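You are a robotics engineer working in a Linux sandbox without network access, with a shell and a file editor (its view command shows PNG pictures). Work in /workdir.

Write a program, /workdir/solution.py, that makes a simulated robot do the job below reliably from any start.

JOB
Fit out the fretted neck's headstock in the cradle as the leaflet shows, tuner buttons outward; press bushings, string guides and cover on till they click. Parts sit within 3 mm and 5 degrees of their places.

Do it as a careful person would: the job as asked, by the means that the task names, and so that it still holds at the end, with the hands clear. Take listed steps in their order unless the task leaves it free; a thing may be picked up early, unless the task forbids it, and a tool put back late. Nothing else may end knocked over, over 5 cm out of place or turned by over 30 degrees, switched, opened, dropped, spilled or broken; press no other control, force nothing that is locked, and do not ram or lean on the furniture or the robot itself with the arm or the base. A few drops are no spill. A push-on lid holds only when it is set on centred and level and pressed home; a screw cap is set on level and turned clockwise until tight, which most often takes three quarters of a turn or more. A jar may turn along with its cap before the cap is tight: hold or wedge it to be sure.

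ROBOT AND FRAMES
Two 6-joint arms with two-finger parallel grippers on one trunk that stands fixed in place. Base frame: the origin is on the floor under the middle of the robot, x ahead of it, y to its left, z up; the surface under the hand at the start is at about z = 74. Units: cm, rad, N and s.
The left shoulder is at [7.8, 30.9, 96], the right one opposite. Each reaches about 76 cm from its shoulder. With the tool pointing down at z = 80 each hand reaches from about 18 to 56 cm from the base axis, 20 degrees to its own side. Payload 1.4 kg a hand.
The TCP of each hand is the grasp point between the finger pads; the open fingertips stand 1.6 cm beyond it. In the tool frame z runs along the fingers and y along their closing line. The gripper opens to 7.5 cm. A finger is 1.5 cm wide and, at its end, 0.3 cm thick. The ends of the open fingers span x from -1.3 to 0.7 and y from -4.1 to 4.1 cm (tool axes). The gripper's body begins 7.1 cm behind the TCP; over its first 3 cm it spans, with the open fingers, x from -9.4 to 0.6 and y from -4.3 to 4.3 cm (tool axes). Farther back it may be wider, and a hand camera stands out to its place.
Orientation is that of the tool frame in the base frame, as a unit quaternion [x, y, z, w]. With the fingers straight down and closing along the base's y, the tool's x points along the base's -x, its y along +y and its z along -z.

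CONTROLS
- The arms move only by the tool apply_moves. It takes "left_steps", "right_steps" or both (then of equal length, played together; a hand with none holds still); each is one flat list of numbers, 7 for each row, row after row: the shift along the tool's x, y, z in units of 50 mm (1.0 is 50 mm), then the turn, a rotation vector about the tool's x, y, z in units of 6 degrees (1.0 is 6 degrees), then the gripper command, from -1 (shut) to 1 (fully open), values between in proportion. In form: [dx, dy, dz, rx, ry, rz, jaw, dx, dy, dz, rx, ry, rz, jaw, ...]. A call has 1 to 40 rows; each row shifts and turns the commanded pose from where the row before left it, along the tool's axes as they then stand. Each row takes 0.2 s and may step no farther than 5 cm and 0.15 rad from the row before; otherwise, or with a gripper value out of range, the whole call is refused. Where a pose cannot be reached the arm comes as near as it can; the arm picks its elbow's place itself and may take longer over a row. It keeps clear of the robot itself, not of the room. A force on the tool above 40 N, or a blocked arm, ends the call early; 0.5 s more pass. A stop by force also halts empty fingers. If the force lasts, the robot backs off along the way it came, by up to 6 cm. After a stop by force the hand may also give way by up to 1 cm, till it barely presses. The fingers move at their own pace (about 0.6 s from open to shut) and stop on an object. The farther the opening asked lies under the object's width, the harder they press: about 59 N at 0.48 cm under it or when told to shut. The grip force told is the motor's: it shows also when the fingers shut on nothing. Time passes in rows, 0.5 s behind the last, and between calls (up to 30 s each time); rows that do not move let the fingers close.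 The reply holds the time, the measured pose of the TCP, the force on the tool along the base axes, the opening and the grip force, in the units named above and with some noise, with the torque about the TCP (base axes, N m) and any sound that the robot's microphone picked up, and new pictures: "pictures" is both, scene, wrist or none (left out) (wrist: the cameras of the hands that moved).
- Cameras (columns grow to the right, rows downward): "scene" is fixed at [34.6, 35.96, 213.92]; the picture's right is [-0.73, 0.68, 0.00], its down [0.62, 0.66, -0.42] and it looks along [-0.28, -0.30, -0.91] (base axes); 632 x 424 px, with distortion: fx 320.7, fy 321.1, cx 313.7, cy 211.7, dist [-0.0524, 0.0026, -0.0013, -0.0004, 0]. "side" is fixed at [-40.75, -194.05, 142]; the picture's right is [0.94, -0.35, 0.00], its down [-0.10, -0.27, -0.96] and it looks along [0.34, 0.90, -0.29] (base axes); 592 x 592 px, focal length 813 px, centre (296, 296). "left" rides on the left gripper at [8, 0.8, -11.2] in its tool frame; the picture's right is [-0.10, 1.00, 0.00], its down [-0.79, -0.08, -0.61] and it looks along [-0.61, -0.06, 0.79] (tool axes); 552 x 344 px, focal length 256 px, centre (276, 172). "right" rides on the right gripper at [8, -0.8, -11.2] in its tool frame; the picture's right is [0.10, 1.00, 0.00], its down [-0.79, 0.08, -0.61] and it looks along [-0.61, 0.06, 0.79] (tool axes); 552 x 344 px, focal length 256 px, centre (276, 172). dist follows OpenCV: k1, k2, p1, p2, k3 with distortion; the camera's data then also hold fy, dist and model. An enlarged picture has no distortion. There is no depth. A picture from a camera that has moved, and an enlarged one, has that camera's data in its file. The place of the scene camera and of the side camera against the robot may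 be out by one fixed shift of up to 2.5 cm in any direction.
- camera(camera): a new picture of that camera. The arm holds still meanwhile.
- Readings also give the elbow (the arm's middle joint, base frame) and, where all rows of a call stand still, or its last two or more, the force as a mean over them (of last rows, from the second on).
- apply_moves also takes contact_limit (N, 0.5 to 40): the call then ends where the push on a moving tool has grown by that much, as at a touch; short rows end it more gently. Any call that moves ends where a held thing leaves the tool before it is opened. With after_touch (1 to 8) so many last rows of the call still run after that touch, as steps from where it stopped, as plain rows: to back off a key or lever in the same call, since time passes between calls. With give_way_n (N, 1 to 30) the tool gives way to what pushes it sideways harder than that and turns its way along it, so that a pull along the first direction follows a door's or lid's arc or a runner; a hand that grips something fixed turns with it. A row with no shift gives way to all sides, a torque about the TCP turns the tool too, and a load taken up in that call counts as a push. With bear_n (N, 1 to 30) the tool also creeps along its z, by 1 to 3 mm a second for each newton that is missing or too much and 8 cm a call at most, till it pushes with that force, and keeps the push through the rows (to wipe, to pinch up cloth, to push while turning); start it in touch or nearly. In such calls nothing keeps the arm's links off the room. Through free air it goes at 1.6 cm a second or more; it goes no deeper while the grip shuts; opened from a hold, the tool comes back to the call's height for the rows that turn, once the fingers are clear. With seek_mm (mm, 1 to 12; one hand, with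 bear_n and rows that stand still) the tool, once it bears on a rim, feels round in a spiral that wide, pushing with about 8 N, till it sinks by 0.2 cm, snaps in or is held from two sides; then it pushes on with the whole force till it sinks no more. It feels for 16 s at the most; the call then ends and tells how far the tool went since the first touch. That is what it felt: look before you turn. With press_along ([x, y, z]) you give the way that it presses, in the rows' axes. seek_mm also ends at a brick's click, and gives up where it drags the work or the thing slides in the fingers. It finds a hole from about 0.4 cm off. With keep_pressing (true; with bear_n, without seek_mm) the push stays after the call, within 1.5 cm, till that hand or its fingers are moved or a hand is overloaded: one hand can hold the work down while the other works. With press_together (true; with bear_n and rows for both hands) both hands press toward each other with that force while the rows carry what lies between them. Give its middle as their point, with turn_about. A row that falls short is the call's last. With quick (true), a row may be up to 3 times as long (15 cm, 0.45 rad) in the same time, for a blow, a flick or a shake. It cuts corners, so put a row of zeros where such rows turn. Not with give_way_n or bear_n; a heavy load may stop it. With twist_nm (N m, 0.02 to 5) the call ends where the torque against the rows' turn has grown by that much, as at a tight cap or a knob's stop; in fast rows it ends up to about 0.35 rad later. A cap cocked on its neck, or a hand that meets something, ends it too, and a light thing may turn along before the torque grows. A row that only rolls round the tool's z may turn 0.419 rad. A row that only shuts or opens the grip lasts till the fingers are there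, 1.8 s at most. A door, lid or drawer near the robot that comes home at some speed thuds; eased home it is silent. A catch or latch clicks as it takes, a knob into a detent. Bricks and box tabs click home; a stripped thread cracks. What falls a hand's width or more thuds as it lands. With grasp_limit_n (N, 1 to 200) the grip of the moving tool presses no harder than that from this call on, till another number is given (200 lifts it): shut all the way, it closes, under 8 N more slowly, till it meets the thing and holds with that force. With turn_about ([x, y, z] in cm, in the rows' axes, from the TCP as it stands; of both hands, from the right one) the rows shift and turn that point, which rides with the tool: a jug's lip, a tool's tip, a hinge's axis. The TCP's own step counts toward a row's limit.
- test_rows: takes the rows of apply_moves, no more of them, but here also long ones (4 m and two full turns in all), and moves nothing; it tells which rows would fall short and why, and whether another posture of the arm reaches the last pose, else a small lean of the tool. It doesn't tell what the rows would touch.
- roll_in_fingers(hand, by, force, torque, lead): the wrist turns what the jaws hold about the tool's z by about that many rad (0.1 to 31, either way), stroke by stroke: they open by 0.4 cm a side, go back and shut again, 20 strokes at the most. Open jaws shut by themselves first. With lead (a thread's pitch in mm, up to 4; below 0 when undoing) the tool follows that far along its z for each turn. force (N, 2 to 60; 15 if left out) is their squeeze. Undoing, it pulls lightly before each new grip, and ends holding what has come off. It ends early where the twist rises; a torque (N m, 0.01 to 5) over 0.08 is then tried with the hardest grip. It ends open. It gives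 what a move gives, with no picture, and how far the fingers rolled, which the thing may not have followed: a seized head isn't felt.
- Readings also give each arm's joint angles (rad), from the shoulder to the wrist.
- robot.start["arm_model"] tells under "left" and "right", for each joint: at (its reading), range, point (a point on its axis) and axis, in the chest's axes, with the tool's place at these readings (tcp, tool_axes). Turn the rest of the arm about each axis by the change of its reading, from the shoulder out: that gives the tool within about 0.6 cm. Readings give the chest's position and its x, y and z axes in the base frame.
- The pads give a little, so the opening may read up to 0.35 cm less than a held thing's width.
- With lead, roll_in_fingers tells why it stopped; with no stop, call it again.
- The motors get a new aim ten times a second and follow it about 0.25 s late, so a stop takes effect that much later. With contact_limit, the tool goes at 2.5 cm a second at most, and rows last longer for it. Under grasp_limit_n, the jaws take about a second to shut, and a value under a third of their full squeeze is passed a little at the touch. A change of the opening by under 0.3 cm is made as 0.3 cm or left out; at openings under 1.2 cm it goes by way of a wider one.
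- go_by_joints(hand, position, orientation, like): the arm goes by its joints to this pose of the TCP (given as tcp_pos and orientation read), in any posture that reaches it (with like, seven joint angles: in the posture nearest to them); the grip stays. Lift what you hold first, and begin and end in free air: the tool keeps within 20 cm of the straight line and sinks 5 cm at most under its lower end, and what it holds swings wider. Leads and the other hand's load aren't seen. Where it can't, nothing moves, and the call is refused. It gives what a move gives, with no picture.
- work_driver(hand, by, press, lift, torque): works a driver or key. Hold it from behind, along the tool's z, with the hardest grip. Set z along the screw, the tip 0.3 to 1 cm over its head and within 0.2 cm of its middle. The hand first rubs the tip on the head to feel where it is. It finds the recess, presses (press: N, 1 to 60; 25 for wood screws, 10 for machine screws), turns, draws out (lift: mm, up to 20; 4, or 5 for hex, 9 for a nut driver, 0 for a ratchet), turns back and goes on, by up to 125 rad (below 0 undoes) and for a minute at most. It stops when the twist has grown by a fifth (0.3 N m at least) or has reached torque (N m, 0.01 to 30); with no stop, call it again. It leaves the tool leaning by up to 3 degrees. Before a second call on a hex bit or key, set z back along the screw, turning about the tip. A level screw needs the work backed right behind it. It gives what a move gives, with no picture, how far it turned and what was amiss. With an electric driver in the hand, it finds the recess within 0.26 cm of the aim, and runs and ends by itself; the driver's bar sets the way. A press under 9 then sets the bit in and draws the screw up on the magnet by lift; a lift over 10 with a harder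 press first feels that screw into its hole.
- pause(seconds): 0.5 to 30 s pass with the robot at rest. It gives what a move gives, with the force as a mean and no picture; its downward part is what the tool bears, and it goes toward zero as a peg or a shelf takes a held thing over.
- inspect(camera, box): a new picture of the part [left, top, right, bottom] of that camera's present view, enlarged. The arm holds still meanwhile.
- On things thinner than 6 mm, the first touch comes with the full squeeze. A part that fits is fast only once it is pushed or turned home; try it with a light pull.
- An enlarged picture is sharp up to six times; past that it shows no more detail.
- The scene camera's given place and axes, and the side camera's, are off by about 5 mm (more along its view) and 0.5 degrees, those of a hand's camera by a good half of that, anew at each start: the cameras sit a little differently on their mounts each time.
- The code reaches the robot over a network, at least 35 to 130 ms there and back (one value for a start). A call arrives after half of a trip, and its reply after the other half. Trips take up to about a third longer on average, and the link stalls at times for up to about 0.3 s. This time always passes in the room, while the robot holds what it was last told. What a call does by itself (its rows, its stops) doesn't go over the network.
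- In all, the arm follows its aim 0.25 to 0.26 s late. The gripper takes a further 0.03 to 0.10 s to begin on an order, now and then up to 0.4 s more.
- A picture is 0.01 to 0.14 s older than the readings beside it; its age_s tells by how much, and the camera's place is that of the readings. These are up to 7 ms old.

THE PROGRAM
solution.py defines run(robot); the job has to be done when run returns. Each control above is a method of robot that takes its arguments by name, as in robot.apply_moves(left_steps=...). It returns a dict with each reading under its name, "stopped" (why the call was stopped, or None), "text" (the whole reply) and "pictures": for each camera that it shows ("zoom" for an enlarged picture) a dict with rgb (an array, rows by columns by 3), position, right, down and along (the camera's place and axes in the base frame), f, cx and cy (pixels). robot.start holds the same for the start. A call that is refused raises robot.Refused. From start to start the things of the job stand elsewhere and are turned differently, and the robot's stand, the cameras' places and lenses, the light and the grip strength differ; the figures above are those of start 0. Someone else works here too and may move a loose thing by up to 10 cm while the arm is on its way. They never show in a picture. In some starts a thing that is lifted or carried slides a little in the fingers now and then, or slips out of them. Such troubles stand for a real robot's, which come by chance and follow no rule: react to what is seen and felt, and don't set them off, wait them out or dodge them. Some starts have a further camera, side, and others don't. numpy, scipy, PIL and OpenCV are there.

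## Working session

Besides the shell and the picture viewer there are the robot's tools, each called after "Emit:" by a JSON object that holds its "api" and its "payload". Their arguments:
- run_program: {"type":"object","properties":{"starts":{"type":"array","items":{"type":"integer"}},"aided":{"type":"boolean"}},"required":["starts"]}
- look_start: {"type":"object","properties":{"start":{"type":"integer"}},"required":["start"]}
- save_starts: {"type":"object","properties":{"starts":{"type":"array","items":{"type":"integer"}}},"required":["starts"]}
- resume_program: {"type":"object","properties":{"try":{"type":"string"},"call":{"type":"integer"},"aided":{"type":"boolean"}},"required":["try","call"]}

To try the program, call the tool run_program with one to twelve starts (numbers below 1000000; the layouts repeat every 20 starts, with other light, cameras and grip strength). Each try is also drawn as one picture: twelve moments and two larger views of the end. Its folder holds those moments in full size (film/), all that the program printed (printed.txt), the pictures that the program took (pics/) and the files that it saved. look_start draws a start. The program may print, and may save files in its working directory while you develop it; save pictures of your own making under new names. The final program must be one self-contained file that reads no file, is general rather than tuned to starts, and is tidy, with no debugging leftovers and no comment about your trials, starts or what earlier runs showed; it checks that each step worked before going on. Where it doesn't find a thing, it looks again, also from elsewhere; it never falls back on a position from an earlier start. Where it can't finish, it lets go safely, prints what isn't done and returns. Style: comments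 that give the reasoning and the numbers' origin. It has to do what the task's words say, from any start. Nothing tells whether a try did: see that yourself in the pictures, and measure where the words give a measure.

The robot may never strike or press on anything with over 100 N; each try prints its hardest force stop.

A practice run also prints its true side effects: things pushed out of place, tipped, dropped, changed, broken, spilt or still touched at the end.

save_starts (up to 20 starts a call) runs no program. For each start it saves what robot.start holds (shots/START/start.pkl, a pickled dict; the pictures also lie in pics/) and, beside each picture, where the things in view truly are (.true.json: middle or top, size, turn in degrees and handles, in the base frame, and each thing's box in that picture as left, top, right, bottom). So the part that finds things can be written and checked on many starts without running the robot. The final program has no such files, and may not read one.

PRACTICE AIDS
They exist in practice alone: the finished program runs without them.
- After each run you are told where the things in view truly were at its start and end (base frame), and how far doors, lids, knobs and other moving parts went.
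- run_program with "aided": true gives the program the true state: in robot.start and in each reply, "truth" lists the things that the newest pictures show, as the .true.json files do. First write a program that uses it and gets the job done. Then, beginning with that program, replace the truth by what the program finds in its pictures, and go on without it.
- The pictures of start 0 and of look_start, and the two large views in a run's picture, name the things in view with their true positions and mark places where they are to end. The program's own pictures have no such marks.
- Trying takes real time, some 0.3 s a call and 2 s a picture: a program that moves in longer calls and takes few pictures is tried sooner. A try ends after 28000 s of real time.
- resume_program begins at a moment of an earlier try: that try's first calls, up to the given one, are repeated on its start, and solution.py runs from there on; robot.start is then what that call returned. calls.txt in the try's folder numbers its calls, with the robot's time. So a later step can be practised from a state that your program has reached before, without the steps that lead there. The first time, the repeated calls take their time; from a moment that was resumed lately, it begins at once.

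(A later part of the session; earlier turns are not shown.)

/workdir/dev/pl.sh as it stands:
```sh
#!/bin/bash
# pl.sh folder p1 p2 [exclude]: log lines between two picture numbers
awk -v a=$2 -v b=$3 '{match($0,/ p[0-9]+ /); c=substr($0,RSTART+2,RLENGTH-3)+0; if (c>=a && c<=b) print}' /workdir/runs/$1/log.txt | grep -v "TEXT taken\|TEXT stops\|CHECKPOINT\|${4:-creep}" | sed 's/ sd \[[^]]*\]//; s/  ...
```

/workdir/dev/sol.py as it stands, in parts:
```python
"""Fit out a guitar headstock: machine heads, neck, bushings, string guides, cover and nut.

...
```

```bash
cd /workdir && for s in 134 1001 1002 1003; do echo == $s; grep -E "PLAN|SETBACK|HALT|DROP" runs/025_start$s/log.txt | sed 's/ cpu[0-9]*//; s/  */ /g; s/machine head/MH/g; s/string guide/G/' | cut -c1-140 | awk '{print}' | tail -n 60 | head -n 42; done
```

```text
== 134
[c118 p52] PLAN MH [31.1 38.6 74.8] left cost 0.1 hold 0 yaw 15 pitch 10 open 1.6 seat [3.8 2.4 2. ]
[c159 p68] PLAN MH [42.9 26.9 74.8] left cost 0.2 hold 0 yaw 345 pitch 10 open 1.6 seat [0. 2.4 2. ]
[c196 p82] PLAN MH [38.7 16.4 74.8] left cost 0.4 hold 0 yaw 285 pitch 15 open 1.6 seat [-3.8 2.4 2. ]
[c245 p100] PLAN MH [36.6 33.8 74.8] left cost 0.4 hold 0 yaw 15 pitch 20 open 1.6 seat [ 3.8 -2.4 2. ]
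[c287 p117] PLAN MH [36.9 40.1 74.8] left cost 0.6 hold 0 yaw 45 pitch 20 open 1.6 seat [ 0. -2.4 2. ]
[c303 p121] HALT the left arm: stopped in row 6 (left hand): the held thing left the tool; the commanded pose is now the measured one
[c323 p129] PLAN MH [37. 38.8 74.8] left cost 0.9 hold 0 yaw 45 pitch 25 open 1.6 seat [-3.8 -2.4 2. ]
[c377 p150] PLAN MH [34. 26.1 74.8] left cost 1.0 hold 0 yaw 30 pitch 25 open 1.6 seat [ 0. -2.4 2. ]
[c437 p170] PLAN neck [ 38.5 -23.6 75.4] right cost 6.2 hold 0 yaw -269 pitch 5 open 5.8 seat [0. 0. 3.1]
[c514 p197] PLAN bushing [33.4 16.6 74.8] left cost 0.1 hold 0 yaw 330 pitch 10 open 2.5 seat [3.8 2.4 0.6]
[c592 p222] PLAN bushing [33. 42.5 74.8] left cost 0.2 hold 0 yaw 30 pitch 10 open 2.5 seat [0. 2.4 0.6]
[c665 p246] HALT the left arm: stopped in row 9 (left hand): the force on the tool passed its limit at 40 N (the readings are from after the
[c669 p248] PLAN bushing [41.8 41.2 74.8] left cost 0.3 hold 0 yaw 15 pitch 15 open 2.5 seat [-3.8 2.4 0.6]
[c742 p273] PLAN bushing [42.3 33.7 74.8] left cost 0.5 hold 0 yaw 0 pitch 20 open 2.5 seat [ 3.8 -2.4 0.6]
[c815 p300] PLAN bushing [58.5 42.1 74.8] left cost 0.8 hold 0 yaw 15 pitch 25 open 2.5 seat [-3.8 -2.4 0.6]
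[c933 p333] PLAN bushing [47.6 24.7 74.8] left cost 1.1 hold 0 yaw 270 pitch 25 open 2.5 seat [ 0. -2.4 0.6]
[c1000 p357] PLAN G [46.3 39.7 74.6] left cost 8.1 hold 0 yaw -84 pitch -15 open 2.2 STOPOVER [32.8 15.6 74.1]
[c1033 p363] PLAN G [32.8 14.8 74.6] left cost 3.0 hold 0 yaw -80 pitch -35 open 2.2 seat [-1.9 -1.2 0.6]
[c1136 p394] PLAN G [29.8 31.4 74.6] left cost 8.1 hold 0 yaw -246 pitch -20 open 2.2 STOPOVER [32.8 15.6 74.1]
[c1165 p400] PLAN G [33. 14.5 74.6] left cost 3.0 hold 0 yaw -80 pitch -35 open 2.2 seat [-1.9 -1.2 0.6]
[c1171 p401] SETBACK the G is not where it was [33.041 14.536 74.585]
[c1190 p409] PLAN G [32.4 14.1 74.6] right cost 8.0 hold 0 yaw 99 pitch 20 open 2.2 STOPOVER [33.9 0.2 74.1]
[c1219 p414] PLAN G [33.2 -0.6 74.6] left cost 3.2 hold 0 yaw -140 pitch -35 open 2.2 seat [-1.9 -1.2 0.6]
[c1307 p442] PLAN cover [60.6 24.3 74.8] left cost 8.6 hold -1 yaw -66 pitch 40 open 3.7 STOPOVER [32.6 -7.7 74.3]
[c1339 p448] SETBACK the cover is not in the fingers as it was [32.947 -7.886 76.676]
[c1345 p448] PLAN cover [33.2 -8.3 74.8] left cost 24.7 hold 1 yaw -38 pitch 10 open 4.4 STOPOVER [32.6 7.4 74.3]
[c1351 p449] SETBACK the cover is not where it was [33.236 -8.301 74.784]
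[c1378 p459] PLAN cover [33.2 -7.8 74.9] right cost 25.1 hold 1 yaw 24 pitch -15 open 4.4 STOPOVER [32.6 6.5 74.3]
[c1409 p465] PLAN cover [33. 6.9 74.8] left cost 24.7 hold 1 yaw 50 pitch 0 open 4.4 STOPOVER [32.5 14.8 74.3]
[c1437 p471] PLAN cover [32.8 14.6 74.8] left cost 24.6 hold 1 yaw -30 pitch 0 open 4.4 STOPOVER [33. 7.6 74.3]
[c1464 p477] PLAN cover [33. 7. 74.8] right cost 24.6 hold 1 yaw 90 pitch 5 open 4.4 STOPOVER [33. 7.6 74.3]
[c1501 p483] PLAN cover [32.9 6.5 74.8] left cost 24.6 hold 1 yaw -90 pitch 0 open 4.4 STOPOVER [33. 7.6 74.3]
[c1525 p488] PLAN cover [33. 7. 74.8] right cost 24.6 hold 1 yaw 90 pitch 5 open 4.4 STOPOVER [33. 7.6 74.3]
[c1561 p494] PLAN cover [33.1 7.1 74.8] right cost 24.6 hold 1 yaw 90 pitch 5 open 4.4 STOPOVER [33.1 7.6 74.3]
[c1581 p499] PLAN cover [33.1 6.9 74.8] right cost 24.6 hold 1 yaw 90 pitch 5 open 4.4 STOPOVER [33. 7.6 74.3]
[c1606 p505] PLAN cover [33.2 7. 74.8] right cost 24.6 hold 1 yaw 90 pitch 5 open 4.4 STOPOVER [33.1 7.6 74.3]
[c1626 p510] PLAN cover [33.2 6.8 74.8] right cost 24.6 hold 1 yaw 90 pitch 5 open 4.4 STOPOVER [33.1 7.6 74.3]
[c1649 p515] PLAN cover [33. 6.7 74.8] right cost 24.6 hold 1 yaw 90 pitch 5 open 4.4 STOPOVER [33.1 7.6 74.3]
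[c1678 p521] PLAN cover [32.9 6.7 74.8] right cost 24.6 hold 1 yaw 90 pitch 5 open 4.4 STOPOVER [33.1 7.6 74.3]
[c1705 p527] PLAN cover [32.9 6.6 74.8] left cost 24.6 hold 1 yaw -90 pitch 0 open 4.4 STOPOVER [33.1 7.6 74.3]
[c1737 p533] PLAN cover [32.9 7.1 74.8] right cost 24.6 hold 1 yaw 90 pitch 5 open 4.4 STOPOVER [33.1 7.6 74.3]
[c1775 p539] PLAN cover [32.8 6.7 74.8] right cost 24.6 hold 1 yaw 90 pitch 5 open 4.4 STOPOVER [33.1 7.6 74.3]
== 1001
[c116 p50] PLAN MH [44.1 25.6 74.8] left cost 0.7 hold 0 yaw 345 pitch 25 open 1.6 seat [3.8 2.4 2. ]
[c157 p66] PLAN MH [45.7 32.7 74.8] left cost 0.9 hold 0 yaw 45 pitch 25 open 1.6 seat [0. 2.4 2. ]
[c173 p70] DROP MH [51.4 16.7 82. ]
[c175 p70] HALT the held thing left the tool
[c193 p76] PLAN MH [56.8 36. 74.8] left cost 1.2 hold 0 yaw 330 pitch 30 open 1.6 seat [0. 2.4 2. ]
[c241 p92] PLAN MH [36.2 -2.7 74.8] left cost 1.6 hold 0 yaw 240 pitch 30 open 1.6 seat [-3.8 2.4 2. ]
[c263 p96] DROP MH [41.5 -0.6 78.6]
[c265 p96] HALT the held thing left the tool
[c284 p102] PLAN MH [39.1 12. 74.8] left cost 1.8 hold 0 yaw 60 pitch 30 open 1.6 seat [ 3.8 -2.4 2. ]
[c344 p121] PLAN MH [55.1 7.7 77. ] left cost 1.8 hold 0 yaw 15 pitch 30 open 1.6 seat [0. 2.4 2. ]
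[c383 p137] PLAN MH [65.1 37.2 74.8] left cost 2.2 hold 0 yaw 345 pitch 35 open 1.6 seat [-3.8 2.4 2. ]
[c433 p154] PLAN MH [41.6 -0.1 76.2] left cost 2.5 hold 0 yaw 45 pitch 35 open 1.6 seat [ 0. -2.4 2. ]
[c451 p158] DROP MH [55.2 6.2 81.5]
[c453 p158] HALT the held thing left the tool
[c472 p165] PLAN MH [53.3 15.5 77. ] left cost 0.3 hold -1 yaw -42 pitch 15 open 5.5 STOPOVER [38.3 12.3 75. ]
[c500 p169] PLAN MH [38.4 11.4 75.1] left cost 25.0 hold 0 yaw -55 pitch 5 open 1.6 STOPOVER [38. 12.2 75. ]
[c525 p174] PLAN MH [38.4 11.2 75. ] left cost 24.4 hold 0 yaw -40 pitch 0 open 1.6 STOPOVER [37.8 12.1 75. ]
[c547 p179] PLAN MH [38.2 11.3 75. ] left cost 24.4 hold 0 yaw -20 pitch 0 open 1.6 STOPOVER [37.8 12.1 75. ]
[c570 p184] PLAN MH [38.2 11.4 75. ] left cost 24.4 hold 0 yaw -20 pitch 0 open 1.6 STOPOVER [37.8 12. 75. ]
[c592 p189] PLAN MH [38.3 11.3 75. ] left cost 24.4 hold 0 yaw -20 pitch 0 open 1.6 STOPOVER [37.8 12.1 75. ]
[c614 p194] PLAN MH [38.2 11.3 75. ] left cost 24.4 hold 0 yaw -20 pitch 0 open 1.6 STOPOVER [37.8 12. 75. ]
[c634 p199] PLAN MH [38.4 11.3 75. ] left cost 24.4 hold 0 yaw -20 pitch 0 open 1.6 STOPOVER [37.8 12. 75. ]
[c656 p204] PLAN MH [38.2 11.2 75. ] left cost 24.4 hold 0 yaw -20 pitch 0 open 1.6 STOPOVER [37.8 12. 75. ]
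[c678 p209] PLAN MH [38.3 11.2 75. ] left cost 24.4 hold 0 yaw -20 pitch 0 open 1.6 STOPOVER [37.7 12.1 75. ]
[c701 p214] PLAN MH [38.2 11.3 75. ] left cost 24.4 hold 0 yaw -20 pitch 0 open 1.6 STOPOVER [37.7 12. 75. ]
[c723 p219] PLAN MH [38.2 11.3 75. ] left cost 24.4 hold 0 yaw -20 pitch 0 open 1.6 STOPOVER [37.7 12. 75. ]
[c745 p224] PLAN MH [38.2 11.4 75. ] left cost 24.4 hold 0 yaw -20 pitch 0 open 1.6 STOPOVER [37.8 12. 75. ]
[c770 p229] PLAN MH [38.2 11.3 75. ] left cost 24.4 hold 0 yaw -20 pitch 0 open 1.6 STOPOVER [37.8 12.1 75. ]
[c798 p235] PLAN MH [38.4 11.3 75. ] left cost 24.4 hold 0 yaw -20 pitch 0 open 1.6 STOPOVER [37.7 12.1 75. ]
[c820 p240] PLAN MH [38.2 11.3 75. ] left cost 24.4 hold 0 yaw -20 pitch 0 open 1.6 STOPOVER [37.7 12. 75. ]
[c843 p245] PLAN MH [38.2 11.4 75. ] left cost 24.4 hold 0 yaw -20 pitch 0 open 1.6 STOPOVER [37.7 12.1 75. ]
[c865 p250] PLAN MH [38.3 11.2 75. ] left cost 24.4 hold 0 yaw -20 pitch 0 open 1.6 STOPOVER [37.7 12.1 75. ]
[c886 p255] PLAN MH [38.3 11.3 75. ] left cost 24.4 hold 0 yaw -20 pitch 0 open 1.6 STOPOVER [37.7 12.1 75. ]
[c908 p260] PLAN MH [38.3 11.3 75. ] left cost 24.4 hold 0 yaw -20 pitch 0 open 1.6 STOPOVER [37.7 12.1 75. ]
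[c930 p265] PLAN MH [38.3 11.2 75. ] left cost 24.4 hold 0 yaw -20 pitch 0 open 1.6 STOPOVER [37.7 12.1 75. ]
[c952 p270] PLAN MH [38.2 11.3 75. ] left cost 24.4 hold 0 yaw -20 pitch 0 open 1.6 STOPOVER [37.7 12.1 75. ]
[c986 p276] PLAN MH [38.1 11.4 75. ] left cost 24.4 hold 0 yaw -20 pitch 0 open 1.6 STOPOVER [37.7 12.1 75. ]
[c1015 p282] PLAN MH [38.2 11.4 75. ] left cost 24.4 hold 0 yaw -20 pitch 0 open 1.6 STOPOVER [37.7 12.1 75. ]
== 1002
[c114 p48] PLAN MH [45.9 7.4 74.8] left cost 1.0 hold 0 yaw 315 pitch 30 open 1.6 seat [3.8 2.4 2. ]
[c170 p67] PLAN MH [46.7 22.1 74.8] left cost 1.3 hold 0 yaw 15 pitch 30 open 1.6 seat [0. 2.4 2. ]
[c212 p83] PLAN MH [40.6 17.7 74.8] left cost 1.7 hold 0 yaw 315 pitch 35 open 1.6 seat [-3.8 2.4 2. ]
[c265 p98] PLAN MH [39.8 13.6 74.8] left cost 1.7 hold 0 yaw 330 pitch 35 open 1.6 seat [ 3.8 -2.4 2. ]
[c307 p115] PLAN MH [37.9 26. 74.8] left cost 2.3 hold 0 yaw 0 pitch 35 open 1.6 seat [ 0. -2.4 2. ]
[c361 p134] PLAN MH [55.6 30.4 74.8] left cost 6.1 hold 0 yaw 30 pitch 40 open 1.6 seat [-3.8 -2.4 2. ]
[c415 p154] PLAN neck [ 39.4 -34.2 75.4] right cost 6.4 hold 0 yaw -269 pitch 5 open 5.8 seat [0. 0. 3.1]
[c497 p185] PLAN bushing [34.1 16.4 74.8] left cost 1.0 hold 0 yaw 330 pitch 30 open 2.5 seat [3.8 2.4 0.6]
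[c592 p215] PLAN bushing [45.5 12.8 74.8] left cost 1.2 hold 0 yaw 345 pitch 30 open 2.5 seat [0. 2.4 0.6]
[c613 p220] DROP bushing [54.1 3.8 81.9]
[c615 p220] HALT the held thing left the tool
[c630 p225] PLAN bushing [63.8 24.6 76.1] left cost 1.8 hold 0 yaw 345 pitch 35 open 2.5 seat [ 3.8 -2.4 0.6]
[c715 p252] PLAN bushing [65.9 29.8 74.8] left cost 2.1 hold 0 yaw 0 pitch 35 open 2.5 seat [0. 2.4 0.6]
[c719 p253] SETBACK the bushing is not where it was [65.863 29.75 74.819]
[c735 p258] PLAN bushing [66.2 32.8 74.8] left cost 2.9 hold 0 yaw 345 pitch 35 open 2.5 seat [0. 2.4 0.6]
[c823 p289] PLAN bushing [65.3 14.1 74.8] left cost 4.4 hold 0 yaw 0 pitch 35 open 2.0 seat [-3.8 2.4 0.6]
[c916 p318] HALT the left arm: stopped in row 7 (left hand): the arm was blocked (hand on something outside); the commanded pose is now the 
[c952 p330] PLAN bushing [53.6 27.2 74.7] left cost 9.1 hold 0 yaw -259 pitch 0 open 2.0 STOPOVER [38.1 -1. 74.4]
[c977 p335] PLAN bushing [38.5 -1.9 74.7] right cost 2.5 hold 0 yaw -60 pitch -35 open 2.5 seat [-3.8 -2.4 0.6]
[c1121 p378] HALT the right arm: stopped in row 8 (right hand): the arm was blocked (hand on something outside); the commanded pose is now t
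[c1125 p380] PLAN bushing [50.5 4.8 74.7] left cost 15.4 hold 1 yaw -140 pitch -10 open 1.7 STOPOVER [44.2 9.7 74.4]
[c1136 p383] SETBACK the bushing is not where it was [50.462 4.799 74.694]
[c1153 p388] PLAN bushing [50.3 5. 74.7] left cost 17.5 hold 1 yaw -142 pitch -25 open 1.7 STOPOVER [44.2 9.7 74.4]
[c1166 p391] SETBACK the fingers did not get round the bushing [50.341 4.93 74.695]
[c1182 p395] PLAN bushing [50.3 4.9 74.7] left cost 18.3 hold 1 yaw -142 pitch 5 open 1.7 STOPOVER [44.2 9.7 74.4]
[c1198 p399] SETBACK the bushing is not where it was [50.35 4.937 74.691]
[c1215 p404] PLAN bushing [50.3 5.1 74.7] left cost 20.1 hold 1 yaw -141 pitch 15 open 1.7 STOPOVER [44.2 9.7 74.4]
[c1228 p408] SETBACK the fingers did not get round the bushing [50.277 5.066 74.705]
[c1244 p412] PLAN bushing [50.3 5.1 74.7] right cost 16.2 hold 1 yaw 38 pitch 40 open 1.7 STOPOVER [38.2 -2.3 74.4]
[c1257 p415] SETBACK the fingers did not get round the bushing [50.171 4.989 74.665]
[c1274 p421] PLAN bushing [50.2 5. 74.6] left cost 14.0 hold 1 yaw 39 pitch 35 open 1.7 STOPOVER [45. 11. 74.4]
[c1287 p424] SETBACK the fingers did not get round the bushing [50.217 5.022 74.653]
[c1302 p428] PLAN bushing [50.2 5. 74.6] left cost 19.9 hold 1 yaw -140 pitch -35 open 1.7 STOPOVER [44.2 9.7 74.4]
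[c1314 p431] SETBACK the bushing is not where it was [50.243 4.999 74.643]
[c1331 p436] PLAN bushing [49.8 5.5 74.7] left cost 13.9 hold 0 yaw -52 pitch 25 open 2.0 STOPOVER [44.2 9.7 74.4]
[c1339 p439] SETBACK the fingers did not get round the bushing [49.824 5.501 74.692]
[c1354 p443] PLAN bushing [49.8 5.5 74.7] left cost 13.9 hold 1 yaw 38 pitch 15 open 1.7 STOPOVER [45. 11. 74.4]
[c1377 p448] PLAN bushing [44.7 10.3 74.7] left cost 2.8 hold 0 yaw -120 pitch -35 open 2.5 seat [ 0. -2.4 0.6]
[c1398 p453] DROP bushing [53.4 5.6 84. ]
[c1400 p453] HALT the held thing left the tool
[c1415 p458] PLAN bushing [53.7 8.3 76.7] left cost 28.2 hold 0 yaw 330 pitch 20 open 2.0 STOPOVER [38.6 -1.7 75.2]
[c1440 p463] DROP bushing [46. 3.5 79.1]
== 1003
[c113 p47] PLAN MH [36. 6.9 74.8] right cost 0.5 hold 0 yaw 45 pitch 20 open 1.6 seat [-3.8 2.4 2. ]
[c174 p67] PLAN MH [41.8 0.5 74.8] right cost 0.6 hold 0 yaw 30 pitch 20 open 1.6 seat [0. 2.4 2. ]
[c225 p83] PLAN MH [40. 12. 74.8] left cost 0.7 hold 0 yaw 345 pitch 25 open 1.6 seat [3.8 2.4 2. ]
[c275 p99] PLAN MH [42.5 25.3 74.8] left cost 1.5 hold 0 yaw 15 pitch 35 open 1.6 seat [ 3.8 -2.4 2. ]
[c325 p119] PLAN MH [29.2 4.7 74.8] left cost 2.2 hold 0 yaw 240 pitch 35 open 1.6 seat [ 0. -2.4 2. ]
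[c374 p134] PLAN MH [39.7 17.5 74.8] left cost 5.0 hold 0 yaw 0 pitch 0 open 1.6 STOPOVER [33.5 9.6 74. ]
[c399 p139] PLAN MH [33.6 10.2 74.8] right cost 0.9 hold 0 yaw 90 pitch 25 open 1.6 seat [-3.8 -2.4 2. ]
[c452 p159] PLAN neck [ 37.3 -36.3 75.4] right cost 6.3 hold 0 yaw 270 pitch 5 open 5.8 seat [0. 0. 3.1]
[c559 p194] PLAN bushing [44. -5.7 74.8] right cost 0.4 hold 0 yaw 45 pitch 20 open 2.5 seat [-3.8 2.4 0.6]
[c632 p220] PLAN bushing [34.6 0.9 74.8] right cost 0.6 hold 0 yaw 60 pitch 20 open 2.5 seat [0. 2.4 0.6]
[c721 p248] PLAN bushing [51.1 11.8 76.2] left cost 0.7 hold 0 yaw 345 pitch 25 open 2.5 seat [3.8 2.4 0.6]
[c797 p275] PLAN bushing [59. 23.6 74.8] left cost 1.3 hold 0 yaw 345 pitch 30 open 2.5 seat [ 3.8 -2.4 0.6]
[c867 p300] PLAN bushing [31.5 23.3 74.8] right cost 1.5 hold 0 yaw 60 pitch 35 open 2.5 seat [-3.8 -2.4 0.6]
[c969 p330] PLAN bushing [30.2 26.6 74.8] right cost 2.1 hold 0 yaw 60 pitch 35 open 2.5 seat [-3.8 -2.4 0.6]
[c988 p334] SETBACK the right arm fell short
[c1060 p360] PLAN G [43.2 4.9 74.6] left cost 7.5 hold 0 yaw -115 pitch -15 open 2.2 STOPOVER [33.5 15.7 74.2]
[c1088 p366] PLAN G [33.5 14.8 74.6] left cost 2.8 hold 0 yaw -80 pitch -35 open 2.2 seat [-1.9 1.2 0.6]
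[c1169 p394] PLAN G [51.8 24.8 74.6] left cost 9.7 hold 0 yaw -32 pitch 5 open 2.2 STOPOVER [32.8 -7.3 74.2]
[c1188 p399] DROP G [39.6 3.1 78.1]
[c1190 p399] HALT the held thing left the tool
[c1206 p404] PLAN G [39.5 3.2 74.6] left cost 10.9 hold 0 yaw -31 pitch 0 open 2.2 STOPOVER [32.8 0.2 74.2]
[c1230 p410] PLAN G [33.6 -0.6 74.6] right cost 5.5 hold 0 yaw -40 pitch -30 open 2.2 seat [-1.9 -1.2 0.6]
[c1236 p411] SETBACK the G is not where it was [33.601 -0.568 74.608]
[c1255 p416] PLAN G [34. -0.5 74.6] left cost 10.6 hold 0 yaw -43 pitch -5 open 2.2 STOPOVER [32.8 7.7 74.2]
[c1282 p421] PLAN G [33.6 7.1 74.6] right cost 5.3 hold 0 yaw -40 pitch -30 open 2.2 seat [-1.9 -1.2 0.6]
[c1367 p448] PLAN cover [61. 12.2 76.1] left cost 8.4 hold 1 yaw -45 pitch 35 open 4.4 STOPOVER [33.6 -8.1 74. ]
[c1385 p452] DROP cover [45.5 0.4 81.3]
[c1387 p452] HALT the held thing left the tool
[c1403 p457] PLAN cover [43.4 -4.6 74.4] right cost 26.9 hold 0 yaw 78 pitch 5 open 2.4 STOPOVER [33.7 -0.6 75.2]
[c1437 p463] PLAN cover [33.6 -0.6 74.4] right cost 26.7 hold 0 yaw 40 pitch 0 open 2.4 STOPOVER [33.7 -0.6 75.2]
[c1478 p470] PLAN cover [33.6 -0.8 74.4] right cost 26.7 hold 0 yaw 40 pitch 0 open 2.4 STOPOVER [33.7 -0.6 75.2]
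[c1509 p476] PLAN cover [33.7 -0.6 74.4] right cost 26.8 hold 0 yaw 40 pitch 0 open 2.4 STOPOVER [33.7 -0.6 75.2]
[c1535 p482] PLAN cover [33.5 -0.6 74.4] right cost 26.8 hold 0 yaw 40 pitch 0 open 2.4 STOPOVER [33.7 -0.6 75.2]
[c1565 p488] PLAN cover [33.5 -0.7 74.4] right cost 26.8 hold 0 yaw 40 pitch 0 open 2.4 STOPOVER [33.7 -0.6 75.2]
[c1589 p493] PLAN cover [33.5 -0.7 74.4] right cost 26.8 hold 0 yaw 40 pitch 0 open 2.4 STOPOVER [33.6 -0.6 75.2]
[c1611 p498] PLAN cover [33.5 -0.7 74.4] right cost 26.8 hold 0 yaw 40 pitch 0 open 2.4 STOPOVER [33.7 -0.6 75.2]
[c1645 p504] PLAN cover [33.5 -0.8 74.4] right cost 26.8 hold 0 yaw 40 pitch 0 open 2.4 STOPOVER [33.6 -0.6 75.2]
[c1670 p510] PLAN cover [33.7 -0.4 74.4] right cost 26.9 hold 0 yaw 40 pitch 0 open 2.4 STOPOVER [33.6 -0.6 75.2]
[c1692 p515] PLAN cover [33.7 -0.6 74.4] right cost 26.9 hold 0 yaw 40 pitch 0 open 2.4 STOPOVER [33.6 -0.6 75.2]
[c1715 p520] PLAN cover [33.6 -0.5 74.4] right cost 26.9 hold 0 yaw 40 pitch 0 open 2.4 STOPOVER [33.6 -0.6 75.2]
[c1737 p525] PLAN cover [33.7 -0.4 74.4] right cost 26.9 hold 0 yaw 40 pitch 0 open 2.4 STOPOVER [33.6 -0.6 75.2]
[c1768 p531] PLAN cover [33.5 -0.4 74.4] right cost 26.9 hold 0 yaw 40 pitch 0 open 2.4 STOPOVER [33.6 -0.6 75.2]
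```

```bash
cd /workdir && grep -E "PLAN|SETBACK|HALT|DROP|REVIEW|seats" runs/025_start132/log.txt | sed 's/ cpu[0-9]*//; s/  */ /g; s/machine head/MH/g; s/string guide/G/' | cut -c1-170; tail -n 12 runs/025_start132/printed.txt | cut -c1-250; tail -n 8 runs/025_start134/printed.txt | cut -c1-250
```

```text
[c125 p59] PLAN MH [34.7 -2.5 74.8] right cost 0.3 hold 0 yaw 30 pitch 15 open 1.6 seat [-3.8 2.4 2. ]
[c167 p75] PLAN MH [41.2 0.7 74.8] right cost 0.6 hold 0 yaw 0 pitch 20 open 1.6 seat [0. 2.4 2. ]
[c209 p91] PLAN MH [35.4 8.3 74.8] right cost 0.8 hold 0 yaw 15 pitch 25 open 1.6 seat [-3.8 -2.4 2. ]
[c251 p107] PLAN MH [36. 14.7 74.8] left cost 0.9 hold 0 yaw 30 pitch 25 open 1.6 seat [3.8 2.4 2. ]
[c295 p126] PLAN MH [31.2 21.8 74.8] left cost 1.3 hold 0 yaw 315 pitch 30 open 1.6 seat [ 3.8 -2.4 2. ]
[c341 p141] PLAN MH [40.4 17.8 74.8] left cost 1.7 hold 0 yaw 300 pitch 35 open 1.6 seat [ 0. -2.4 2. ]
[c345 p142] SETBACK the MH is not where it was [40.392 17.805 74.818]
[c354 p144] REVIEW MH
[c360 p146] seats D-DDDD-----------
[c365 p149] PLAN MH [35. 16.8 74.8] right cost 1.6 hold 0 yaw 30 pitch 35 open 1.6 seat [ 0. -2.4 2. ]
[c423 p168] REVIEW MH
[c429 p170] seats DDDDDD-----------
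[c429 p170] PLAN neck [ 35.7 -42.7 75.4] right cost 6.3 hold 0 yaw 269 pitch 5 open 5.8 seat [0. 0. 3.1]
[c523 p205] REVIEW neck
[c529 p207] seats DDDDDD-----------
[c529 p207] PLAN neck [ 52.5 -29.3 79. ] right cost 6.3 hold 0 yaw 90 pitch 5 open 5.8 seat [0. 0. 3.1]
[c592 p232] REVIEW neck
[c598 p234] seats DDDDDDD----------
[c598 p234] PLAN bushing [48.9 25.4 74.8] left cost 0.7 hold 0 yaw 0 pitch 25 open 2.5 seat [3.8 2.4 0.6]
[c680 p263] PLAN bushing [41.1 12.5 74.8] right cost 0.9 hold 0 yaw 45 pitch 25 open 2.5 seat [-3.8 2.4 0.6]
[c775 p290] PLAN bushing [54.1 25.2 74.8] left cost 1.0 hold 0 yaw 345 pitch 25 open 2.5 seat [0. 2.4 0.6]
[c849 p314] PLAN bushing [57.7 26. 74.8] left cost 1.2 hold 0 yaw 0 pitch 30 open 2.5 seat [ 3.8 -2.4 0.6]
[c920 p339] PLAN bushing [41.8 27.5 74.8] left cost 1.7 hold 0 yaw 345 pitch 35 open 2.5 seat [ 0. -2.4 0.6]
[c1006 p366] PLAN bushing [52. 9.1 74.8] right cost 3.7 hold 0 yaw 60 pitch 35 open 2.0 seat [-3.8 -2.4 0.6]
[c1093 p393] REVIEW bushing
[c1093 p393] seats DDDDDDDDDDDDD----
[c1093 p393] PLAN G [39.4 -4.8 74.6] right cost 7.3 hold 0 yaw 43 pitch 25 open 2.2 STOPOVER [33.5 7.8 74.2]
[c1109 p396] HALT the right arm: stopped in row 2 (right hand): the force on the tool passed its limit at 40 N (the readings are from after the stop); the commanded pose 
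[c1115 p397] REVIEW G
[c1121 p399] seats DDDDDDDDDDDDD----
[c1121 p399] PLAN G [39.4 -4.9 74.6] left cost 8.8 hold 0 yaw -137 pitch -15 open 2.2 STOPOVER [31.8 13.9 74.2]
[c1163 p405] PLAN G [32.5 14.2 74.6] left cost 4.0 hold 0 yaw 20 pitch -30 open 2.2 seat [-1.9 -1.2 0.6]
[c1243 p433] PLAN G [39.7 24. 74.6] left cost 9.0 hold 0 yaw 13 pitch -15 open 2.2 STOPOVER [31.8 13.9 74.2]
[c1273 p439] PLAN G [32.9 14.2 74.6] left cost 4.0 hold 0 yaw 20 pitch -30 open 2.2 seat [-1.9 1.2 0.6]
[c1355 p467] REVIEW G
[c1355 p467] seats DDDDDDDDDDDDDDD--
[c1355 p467] PLAN cover [56.2 20.4 76.2] left cost 7.3 hold 0 yaw 253 pitch 0 open 2.9 STOPOVER [32.9 6.8 74. ]
[c1365 p469] SETBACK the cover is not where it was [56.174 20.396 76.232]
[c1371 p470] REVIEW cover
[c1377 p472] seats DDDDDDDDDDDDDDD--
[c1381 p474] PLAN cover [56. 20.5 76.1] left cost 7.0 hold 1 yaw -14 pitch 20 open 4.4 STOPOVER [32.9 -8.2 74. ]
[c1406 p479] PLAN cover [33. -8.1 74.8] right cost 1.7 hold 0 yaw 40 pitch -15 open 2.9 seat [-5.3 0. 0.7]
[c1727 p568] SETBACK the cover did not go in
[c1757 p574] REVIEW cover
[c1763 p576] seats DDDDDDDDDDDDDDD--
[c1763 p576] PLAN cover [33. -8.3 74.8] right cost 1.9 hold 0 yaw 40 pitch 20 open 2.9 seat [-5.3 0. 0.7]
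[c1970 p640] REVIEW cover
[c1970 p640] seats DDDDDDDDDDDDDDDD-
[c1970 p640] PLAN nut [36.6 28.1 74.6] left cost 5.4 hold 0 yaw 48 pitch 0 open 1.6 STOPOVER [32.9 0.7 74. ]
[c2004 p646] PLAN nut [32.9 0.7 74.6] right cost 1.2 hold 0 yaw 90 pitch 15 open 1.6 seat [-9.3 0. 1.9]
[c2085 p676] REVIEW nut
[c2091 p678] seats DDDDDDDDDDDDDDDD-
[c2091 p678] SETBACK the nut is not in its seat [ 52.501 -12.578 78.996]
[c2096 p679] REVIEW nut
[c2102 p681] seats DDDDDDDDDDDDDDDD-
[c2107 p684] PLAN nut [ 52.5 -12.2 79.9] right cost 3.0 hold 1 yaw -270 pitch 25 open 5.3 seat [-9.3 0. 1.9]
[c2218 p721] REVIEW nut
[c2224 p723] seats DDDDDDDDDDDDDDDD-
[c2224 p723] PLAN nut [ 52.6 -12.7 79.4] right cost 3.6 hold 1 yaw -269 pitch 25 open 5.3 seat [-9.3 0. 1.9]
[c2264 p740] REVIEW nut
[c2270 p742] seats DDDDDDDDDDDDDDDD-
[c2270 p742] PLAN nut [ 52.6 -12.7 79.4] right cost 3.7 hold 1 yaw -270 pitch 25 open 5.3 seat [-9.3 0. 1.9]
[c2324 p762] REVIEW nut
[c2330 p764] seats DDDDDDDDDDDDDDDD-
[c2330 p764] PLAN nut [ 52.7 -12.7 79.4] right cost 4.0 hold 1 yaw -269 pitch 25 open 5.3 seat [-9.3 0. 1.9]
[c2366 p779] REVIEW nut
[c2372 p781] seats DDDDDDDDDDDDDDDDD
Setback: the machine head is not where it was
Setback: the right arm: stopped in row 2 (right hand): the force on the tool passed its limit at 40 N (the readings are from after the stop); the commanded pose is now the measured one
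Setback: the cover is not where it was
Setback: the cover did not go in
Setback: the nut is not in its seat
All parts are fitted.
2379 781
Setback: the left arm: stopped in row 6 (left hand): the held thing left the tool; the commanded pose is now the measured one
Setback: the string guide is not where it was
Setback: the cover is not where it was
Not done: 1 x cover, 1 x nut
2010 589
```

```bash
cd /workdir && dev/pl.sh 025_start132 168 234 | head -120
```

```text
423 p168 sound MH [0. -2.4] 0.70 xy [-0.002 -0.007] h -0.034 tilt 0.4 turn 0.3 TRUTH MH [56.4, -3.2, 77.9] yaw -90.0 tilt 0
423 p168 CHECK MH done
423 p168 REVIEW MH
429 p170 sound MH [-3.8 -2.4] 0.76 xy [0.006 0.01 ] h 0.056 tilt 0.7 turn 0.3 TRUTH MH [56.4, -7.0, 77.9] yaw -90.0 tilt 0
429 p170 sound MH [0. -2.4] 0.79 xy [-0.029 -0.008] h 0.046 tilt 0.1 turn 0.4 TRUTH MH [56.4, -3.2, 77.9] yaw -90.0 tilt 0
429 p170 sound MH [3.8 -2.4] 0.81 xy [-0.076 0.003] h 0.054 tilt 0.1 turn 0.2 TRUTH MH [56.3, 0.6, 77.9] yaw -90.0 tilt 0
429 p170 sound MH [-3.8 2.4] 0.79 xy [-0.037 0.013] h 0.024 tilt 0.5 turn 0.5 TRUTH MH [49.2, -7.0, 77.9] yaw 91.0 tilt 0
429 p170 sound MH [0. 2.4] 0.75 xy [-0.017 0.024] h 0.074 tilt 0.9 turn 0.2 TRUTH MH [49.2, -3.2, 77.9] yaw 90.0 tilt 0
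429 p170 sound MH [3.8 2.4] 0.75 xy [0.045 0.048] h 0.093 tilt 0.7 turn 0.8 TRUTH MH [49.3, 0.7, 77.9] yaw 90.0 tilt 0
429 p170 seats DDDDDD-----------
429 p170 PLAN neck [35.7 -42.7 75.4] right cost 6.3 hold 0 yaw 269 pitch 5 open 5.8 seat [0. 0. 3.1]
430 p170 grip right 5.80 -> 5.75
435 p170 move right [34.18 -42.8 81.76] lean16 miss [-0.08 0.15 -0.09] in 2
437 p172 confirm [35.66 -42.72 75.4 ] in tool [0.5 0.09 6.44] TRUTH fretted neck [35.8, -41.0, 75.3] yaw -91.0 tilt 0
438 p172 move right [34.8 -42.81 79.19] lean16 miss [-0.11 0.08 0.04] in 1
442 p174 confirm [35.63 -42.78 75.41] in tool [0.38 -0.04 3.93] TRUTH fretted neck [35.8, -41.0, 75.3] yaw -91.0 tilt 0
443 p174 move right [35.46 -42.87 76.65] lean16 miss [-0.13 0.07 -0. ] in 1
445 p176 confirm [35.61 -42.8 75.41] in tool [0.24 0.03 1.24] TRUTH fretted neck [35.8, -41.0, 75.3] yaw -91.0 tilt 0
449 p178 confirm [35.58 -42.82 75.42] in tool [0.25 -0.22 1.25] TRUTH fretted neck [35.8, -41.0, 75.3] yaw -91.0 tilt 0
450 p178 grip right 0.00 -> 4.82
451 p178 move right [35.44 -42.87 78.21] lean16 miss [-0.11 0.08 0.28] in 1
452 p179 held [0.09 -0. 0.63] tilt 0.4
452 p179 INSERT neck [0. 0. 3.1]
458 p179 watch from [37.2 8.6 96.6] worker eye [48.7 -20.5 93.5] [52.31 -29.42 83.59] lean17
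460 p181 observe xy [-0.075 -0.06 ] h 3.749 tilt 0.5 turn 0.3 TRUTH fretted neck [52.7, -27.5, 82.2] yaw -90.0 tilt 0
462 p181 move right [52.46 -29.46 82.59] lean16 miss [0.02 -0.11 -0.01] in 2
464 p183 observe xy [0.039 -0.216] h 2.909 tilt 0.2 turn 0.1 TRUTH fretted neck [52.9, -27.7, 81.2] yaw -90.0 tilt 0
473 p185 observe xy [0.109 -0.079] h 3.252 tilt 0.6 turn 0.2 TRUTH fretted neck [53.0, -27.5, 81.3] yaw -90.0 tilt 1
476 p187 observe xy [0.169 -0.133] h 3.190 tilt 0.6 turn 0.1 TRUTH fretted neck [53.1, -27.6, 81.3] yaw -90.0 tilt 1
479 p187 push 2.0 0 [0. 19.7 0. -0. 0. 0. ] got [0.1 17.5 -1.7 2.5 -0.2 1.3] tcp [-0.226 0.013 -0.746] in 3
481 p189 observe xy [-0.101 -0.132] h 2.473 tilt 0.6 turn 0.2 TRUTH fretted neck [52.8, -27.6, 80.6] yaw -90.0 tilt 1
484 p189 push 2.0 0.008 [0. 3.2 0. -0. -0. 0. ] got [-0.2 3.7 -0.2 0.1 -1.1 0.7] tcp [-0.045 -0. -0.162] in 3
486 p191 observe xy [-0.148 -0.156] h 2.330 tilt 0.8 turn 0.1 TRUTH fretted neck [52.8, -27.6, 80.4] yaw -90.0 tilt 1
488 p191 push 4.0 0.0 [7.1 5.8 24.5 -41.6 9. 7.6] got [1.4 1.1 27.5 -44.4 4.8 2.1] tcp [0.058 -0.034 -0.565] in 2
490 p193 observe xy [-0.002 -0.217] h 1.678 tilt 0.3 TRUTH fretted neck [52.8, -27.7, 79.9] yaw -90.0 tilt 1
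492 p193 push 4.0 0.0 [6.8 17.6 5. -18.1 5.4 6. ] got [1.5 10. 16.1 -26.5 0.2 2. ] tcp [-0.1 0.063 -0.727] in 2
494 p195 observe xy [-0.093 -0.189] h 0.941 tilt 0.3 TRUTH fretted neck [52.7, -27.6, 79.1] yaw -90.0 tilt 1
496 p195 push 4.0 0.0 [6.6 20.8 -1.6 -15.2 6.1 5.1] got [1. 14. -0.5 -15.7 0.5 1.8] tcp [0.172 0.035 -0.514] in 2
498 p197 observe xy [0.112 -0.141] h 0.445 tilt 0.4 turn 0.1 TRUTH fretted neck [52.9, -27.6, 78.6] yaw -90.0 tilt 1
503 p197 push 4.0 0.0 [5.6 8.2 2.4 -6.6 6.5 2.2] got [0.3 0.4 2.7 -4.1 0.2 -0.8] tcp [-0.014 0.019 -0.078] in 5
505 p199 observe xy [0.106 -0.127] h 0.332 tilt 0.4 turn 0.1 TRUTH fretted neck [52.9, -27.6, 78.6] yaw -90.0 tilt 1
510 p199 push 4.0 0.0 [3.9 9.7 -1.8 -1.7 3. 1.5] got [0.8 0.8 -0.5 0.3 1.2 0.8] tcp [0.004 0.015 -0.037] in 5
512 p201 observe xy [0.113 -0.117] h 0.285 tilt 0.3 turn 0.1 TRUTH fretted neck [52.9, -27.5, 78.6] yaw -90.0 tilt 1
517 p201 push 4.0 0.008 [2.9 8.9 -0.2 -3.4 1.1 0.9] got [1.2 3.9 0. -3.6 2.1 -1.6] tcp [0.015 0.01 -0.169] in 5
519 p203 observe xy [0.087 -0.123] h -0.041 tilt 0.3 turn 0.1 TRUTH fretted neck [52.9, -27.5, 78.4] yaw -90.0 tilt 0
519 p203 let go
520 p203 grip right 6.32 -> 6.31
521 p203 move right [51.76 -29.57 83.78] lean18 miss [0.12 -0.06 0.19] in 1
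523 p205 sound neck [0. 0.] 0.86 xy [-0.02 -0.011] h 0.062 tilt 0.4 TRUTH fretted neck [52.9, -27.5, 78.4] yaw -90.0 tilt 0
523 p205 CHECK neck done
523 p205 REVIEW neck
529 p207 failed neck left s0.88 n466 z6.2
529 p207 sound neck [0. 0.] 0.86 xy [-0.022 -0.017] h 0.704 tilt 0.5 turn 0.2 TRUTH fretted neck [52.9, -27.5, 78.4] yaw -90.0 tilt 0
529 p207 seats DDDDDD-----------
529 p207 PLAN neck [52.5 -29.3 79. ] right cost 6.3 hold 0 yaw 90 pitch 5 open 5.8 seat [0. 0. 3.1]
530 p207 grip right 5.80 -> 5.82
534 p209 confirm [52.52 -29.37 78.76] in tool [0.74 0.49 7.23] TRUTH fretted neck [52.9, -27.5, 78.4] yaw -90.0 tilt 0
536 p209 move right [51.67 -29.27 82.63] lean15 miss [-0.01 -0.01 -0.06] in 2
538 p211 confirm [52.53 -29.38 78.73] in tool [0.57 0.08 3.98] TRUTH fretted neck [52.9, -27.5, 78.4] yaw -90.0 tilt 0
539 p211 move right [52.37 -29.29 79.97] lean15 miss [0.12 0.02 0.1 ] in 1
541 p213 confirm [52.54 -29.39 78.7 ] in tool [0.34 0.24 1.34] TRUTH fretted neck [52.9, -27.5, 78.4] yaw -90.0 tilt 0
542 p213 grip right 0.00 -> 4.77
543 p213 move right [52.41 -29.24 81.6 ] lean16 miss [-0.22 -0.02 -0.68] in 1
544 p214 held [0.22 0.01 0.87] tilt 0.7
544 p214 INSERT neck [0. 0. 3.1]
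548 p214 move right [52.32 -29.24 83.9 ] lean15 miss [-0.01 0.01 -0.37] in 2
548 p214 watch from [38.2 7.9 99.7] worker eye [50.4 -38.2 93.9] [52.32 -29.22 83.53] lean15
550 p216 observe xy [0.005 0.016] h 3.608 tilt 0.1 turn 0.1 TRUTH fretted neck [52.8, -27.5, 81.8] yaw -90.0 tilt 1
553 p216 move right [52.32 -29.2 82.94] lean15 miss [-0.07 -0.01 -0.04] in 3
555 p218 observe xy [-0.09 0.018] h 2.978 tilt 0.4 turn 0.1 TRUTH fretted neck [52.7, -27.5, 81.2] yaw -90.0 tilt 1
563 p220 observe xy [0.13 -0.006] h 2.972 tilt 0.2 turn 0.1 TRUTH fretted neck [53.0, -27.6, 81.2] yaw -90.0 tilt 0
565 p220 push 2.0 0 [0. 15.9 0. -0. -0. -0. ] got [0.1 16.6 -0.2 0. -1. 0. ] tcp [-0.215 0.014 -0.744] in 2
567 p222 observe xy [-0.119 -0.029] h 2.238 tilt 0.8 turn 0.1 TRUTH fretted neck [52.7, -27.6, 80.6] yaw -90.0 tilt 1
569 p222 push 4.0 0.0 [-0.5 12.1 25.6 -50.6 -2. -2. ] got [-0.3 12.3 28.8 -42.3 -4.9 -0.9] tcp [-0.181 0.066 -1.138] in 2
571 p224 observe xy [-0.345 0.048] h 1.204 tilt 0.7 turn 0.1 TRUTH fretted neck [52.5, -27.5, 79.4] yaw -90.0 tilt 1
573 p224 push 4.0 0.0 [-1.1 19.2 10.1 -41.7 1.3 -2.9] got [-3.4 12.5 22.1 -50.3 3.7 -5.9] tcp [0.23 -0.165 -0.869] in 2
575 p226 observe xy [-0.154 -0.032] h 0.393 tilt 0.3 turn 0.2 TRUTH fretted neck [52.8, -27.6, 78.6] yaw -90.0 tilt 0
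579 p226 push 4.0 0.0 [2.2 13.8 -6.1 -4.5 4. 3.9] got [6.5 7.4 -3.6 -3.4 6.6 4.7] tcp [0.066 0.234 -0.206] in 4
581 p228 failed MH left s0.32 n21 z0.8
581 p228 observe xy [-0.043 0.051] h 0.115 tilt 0.2 turn 0.1 TRUTH fretted neck [52.8, -27.5, 78.4] yaw -90.0 tilt 0
586 p228 push 4.0 0.0 [-1.5 7. -2.7 -1.3 -0.9 -0. ] got [-2.4 0.8 -0.9 0.9 -0.7 0. ] tcp [-0.001 -0.063 -0.028] in 5
588 p230 observe xy [-0.005 0.021] h 0.085 tilt 0.2 TRUTH fretted neck [52.9, -27.5, 78.4] yaw -90.0 tilt 0
588 p230 let go
589 p230 grip right 6.27 -> 6.29
590 p230 move right [51.81 -29.11 83.59] lean16 miss [-0.15 0.05 -0.06] in 1
592 p232 sound neck [0. 0.] 0.86 xy [-0.004 0.007] h 0.049 tilt 0.4 turn 0.1 TRUTH fretted neck [52.9, -27.5, 78.4] yaw -90.0 tilt 0
592 p232 CHECK neck done
592 p232 REVIEW neck
598 p234 sound neck [0. 0.] 0.85 xy [0.021 -0.021] h 0.026 tilt 0.3 turn 0.1 TRUTH fretted neck [52.9, -27.5, 78.4] yaw -90.0 tilt 0
598 p234 seats DDDDDDD----------
598 p234 PLAN bushing [48.9 25.4 74.8] left cost 0.7 hold 0 yaw 0 pitch 25 open 2.5 seat [3.8 2.4 0.6]
599 p234 grip left 2.50 -> 2.45
```

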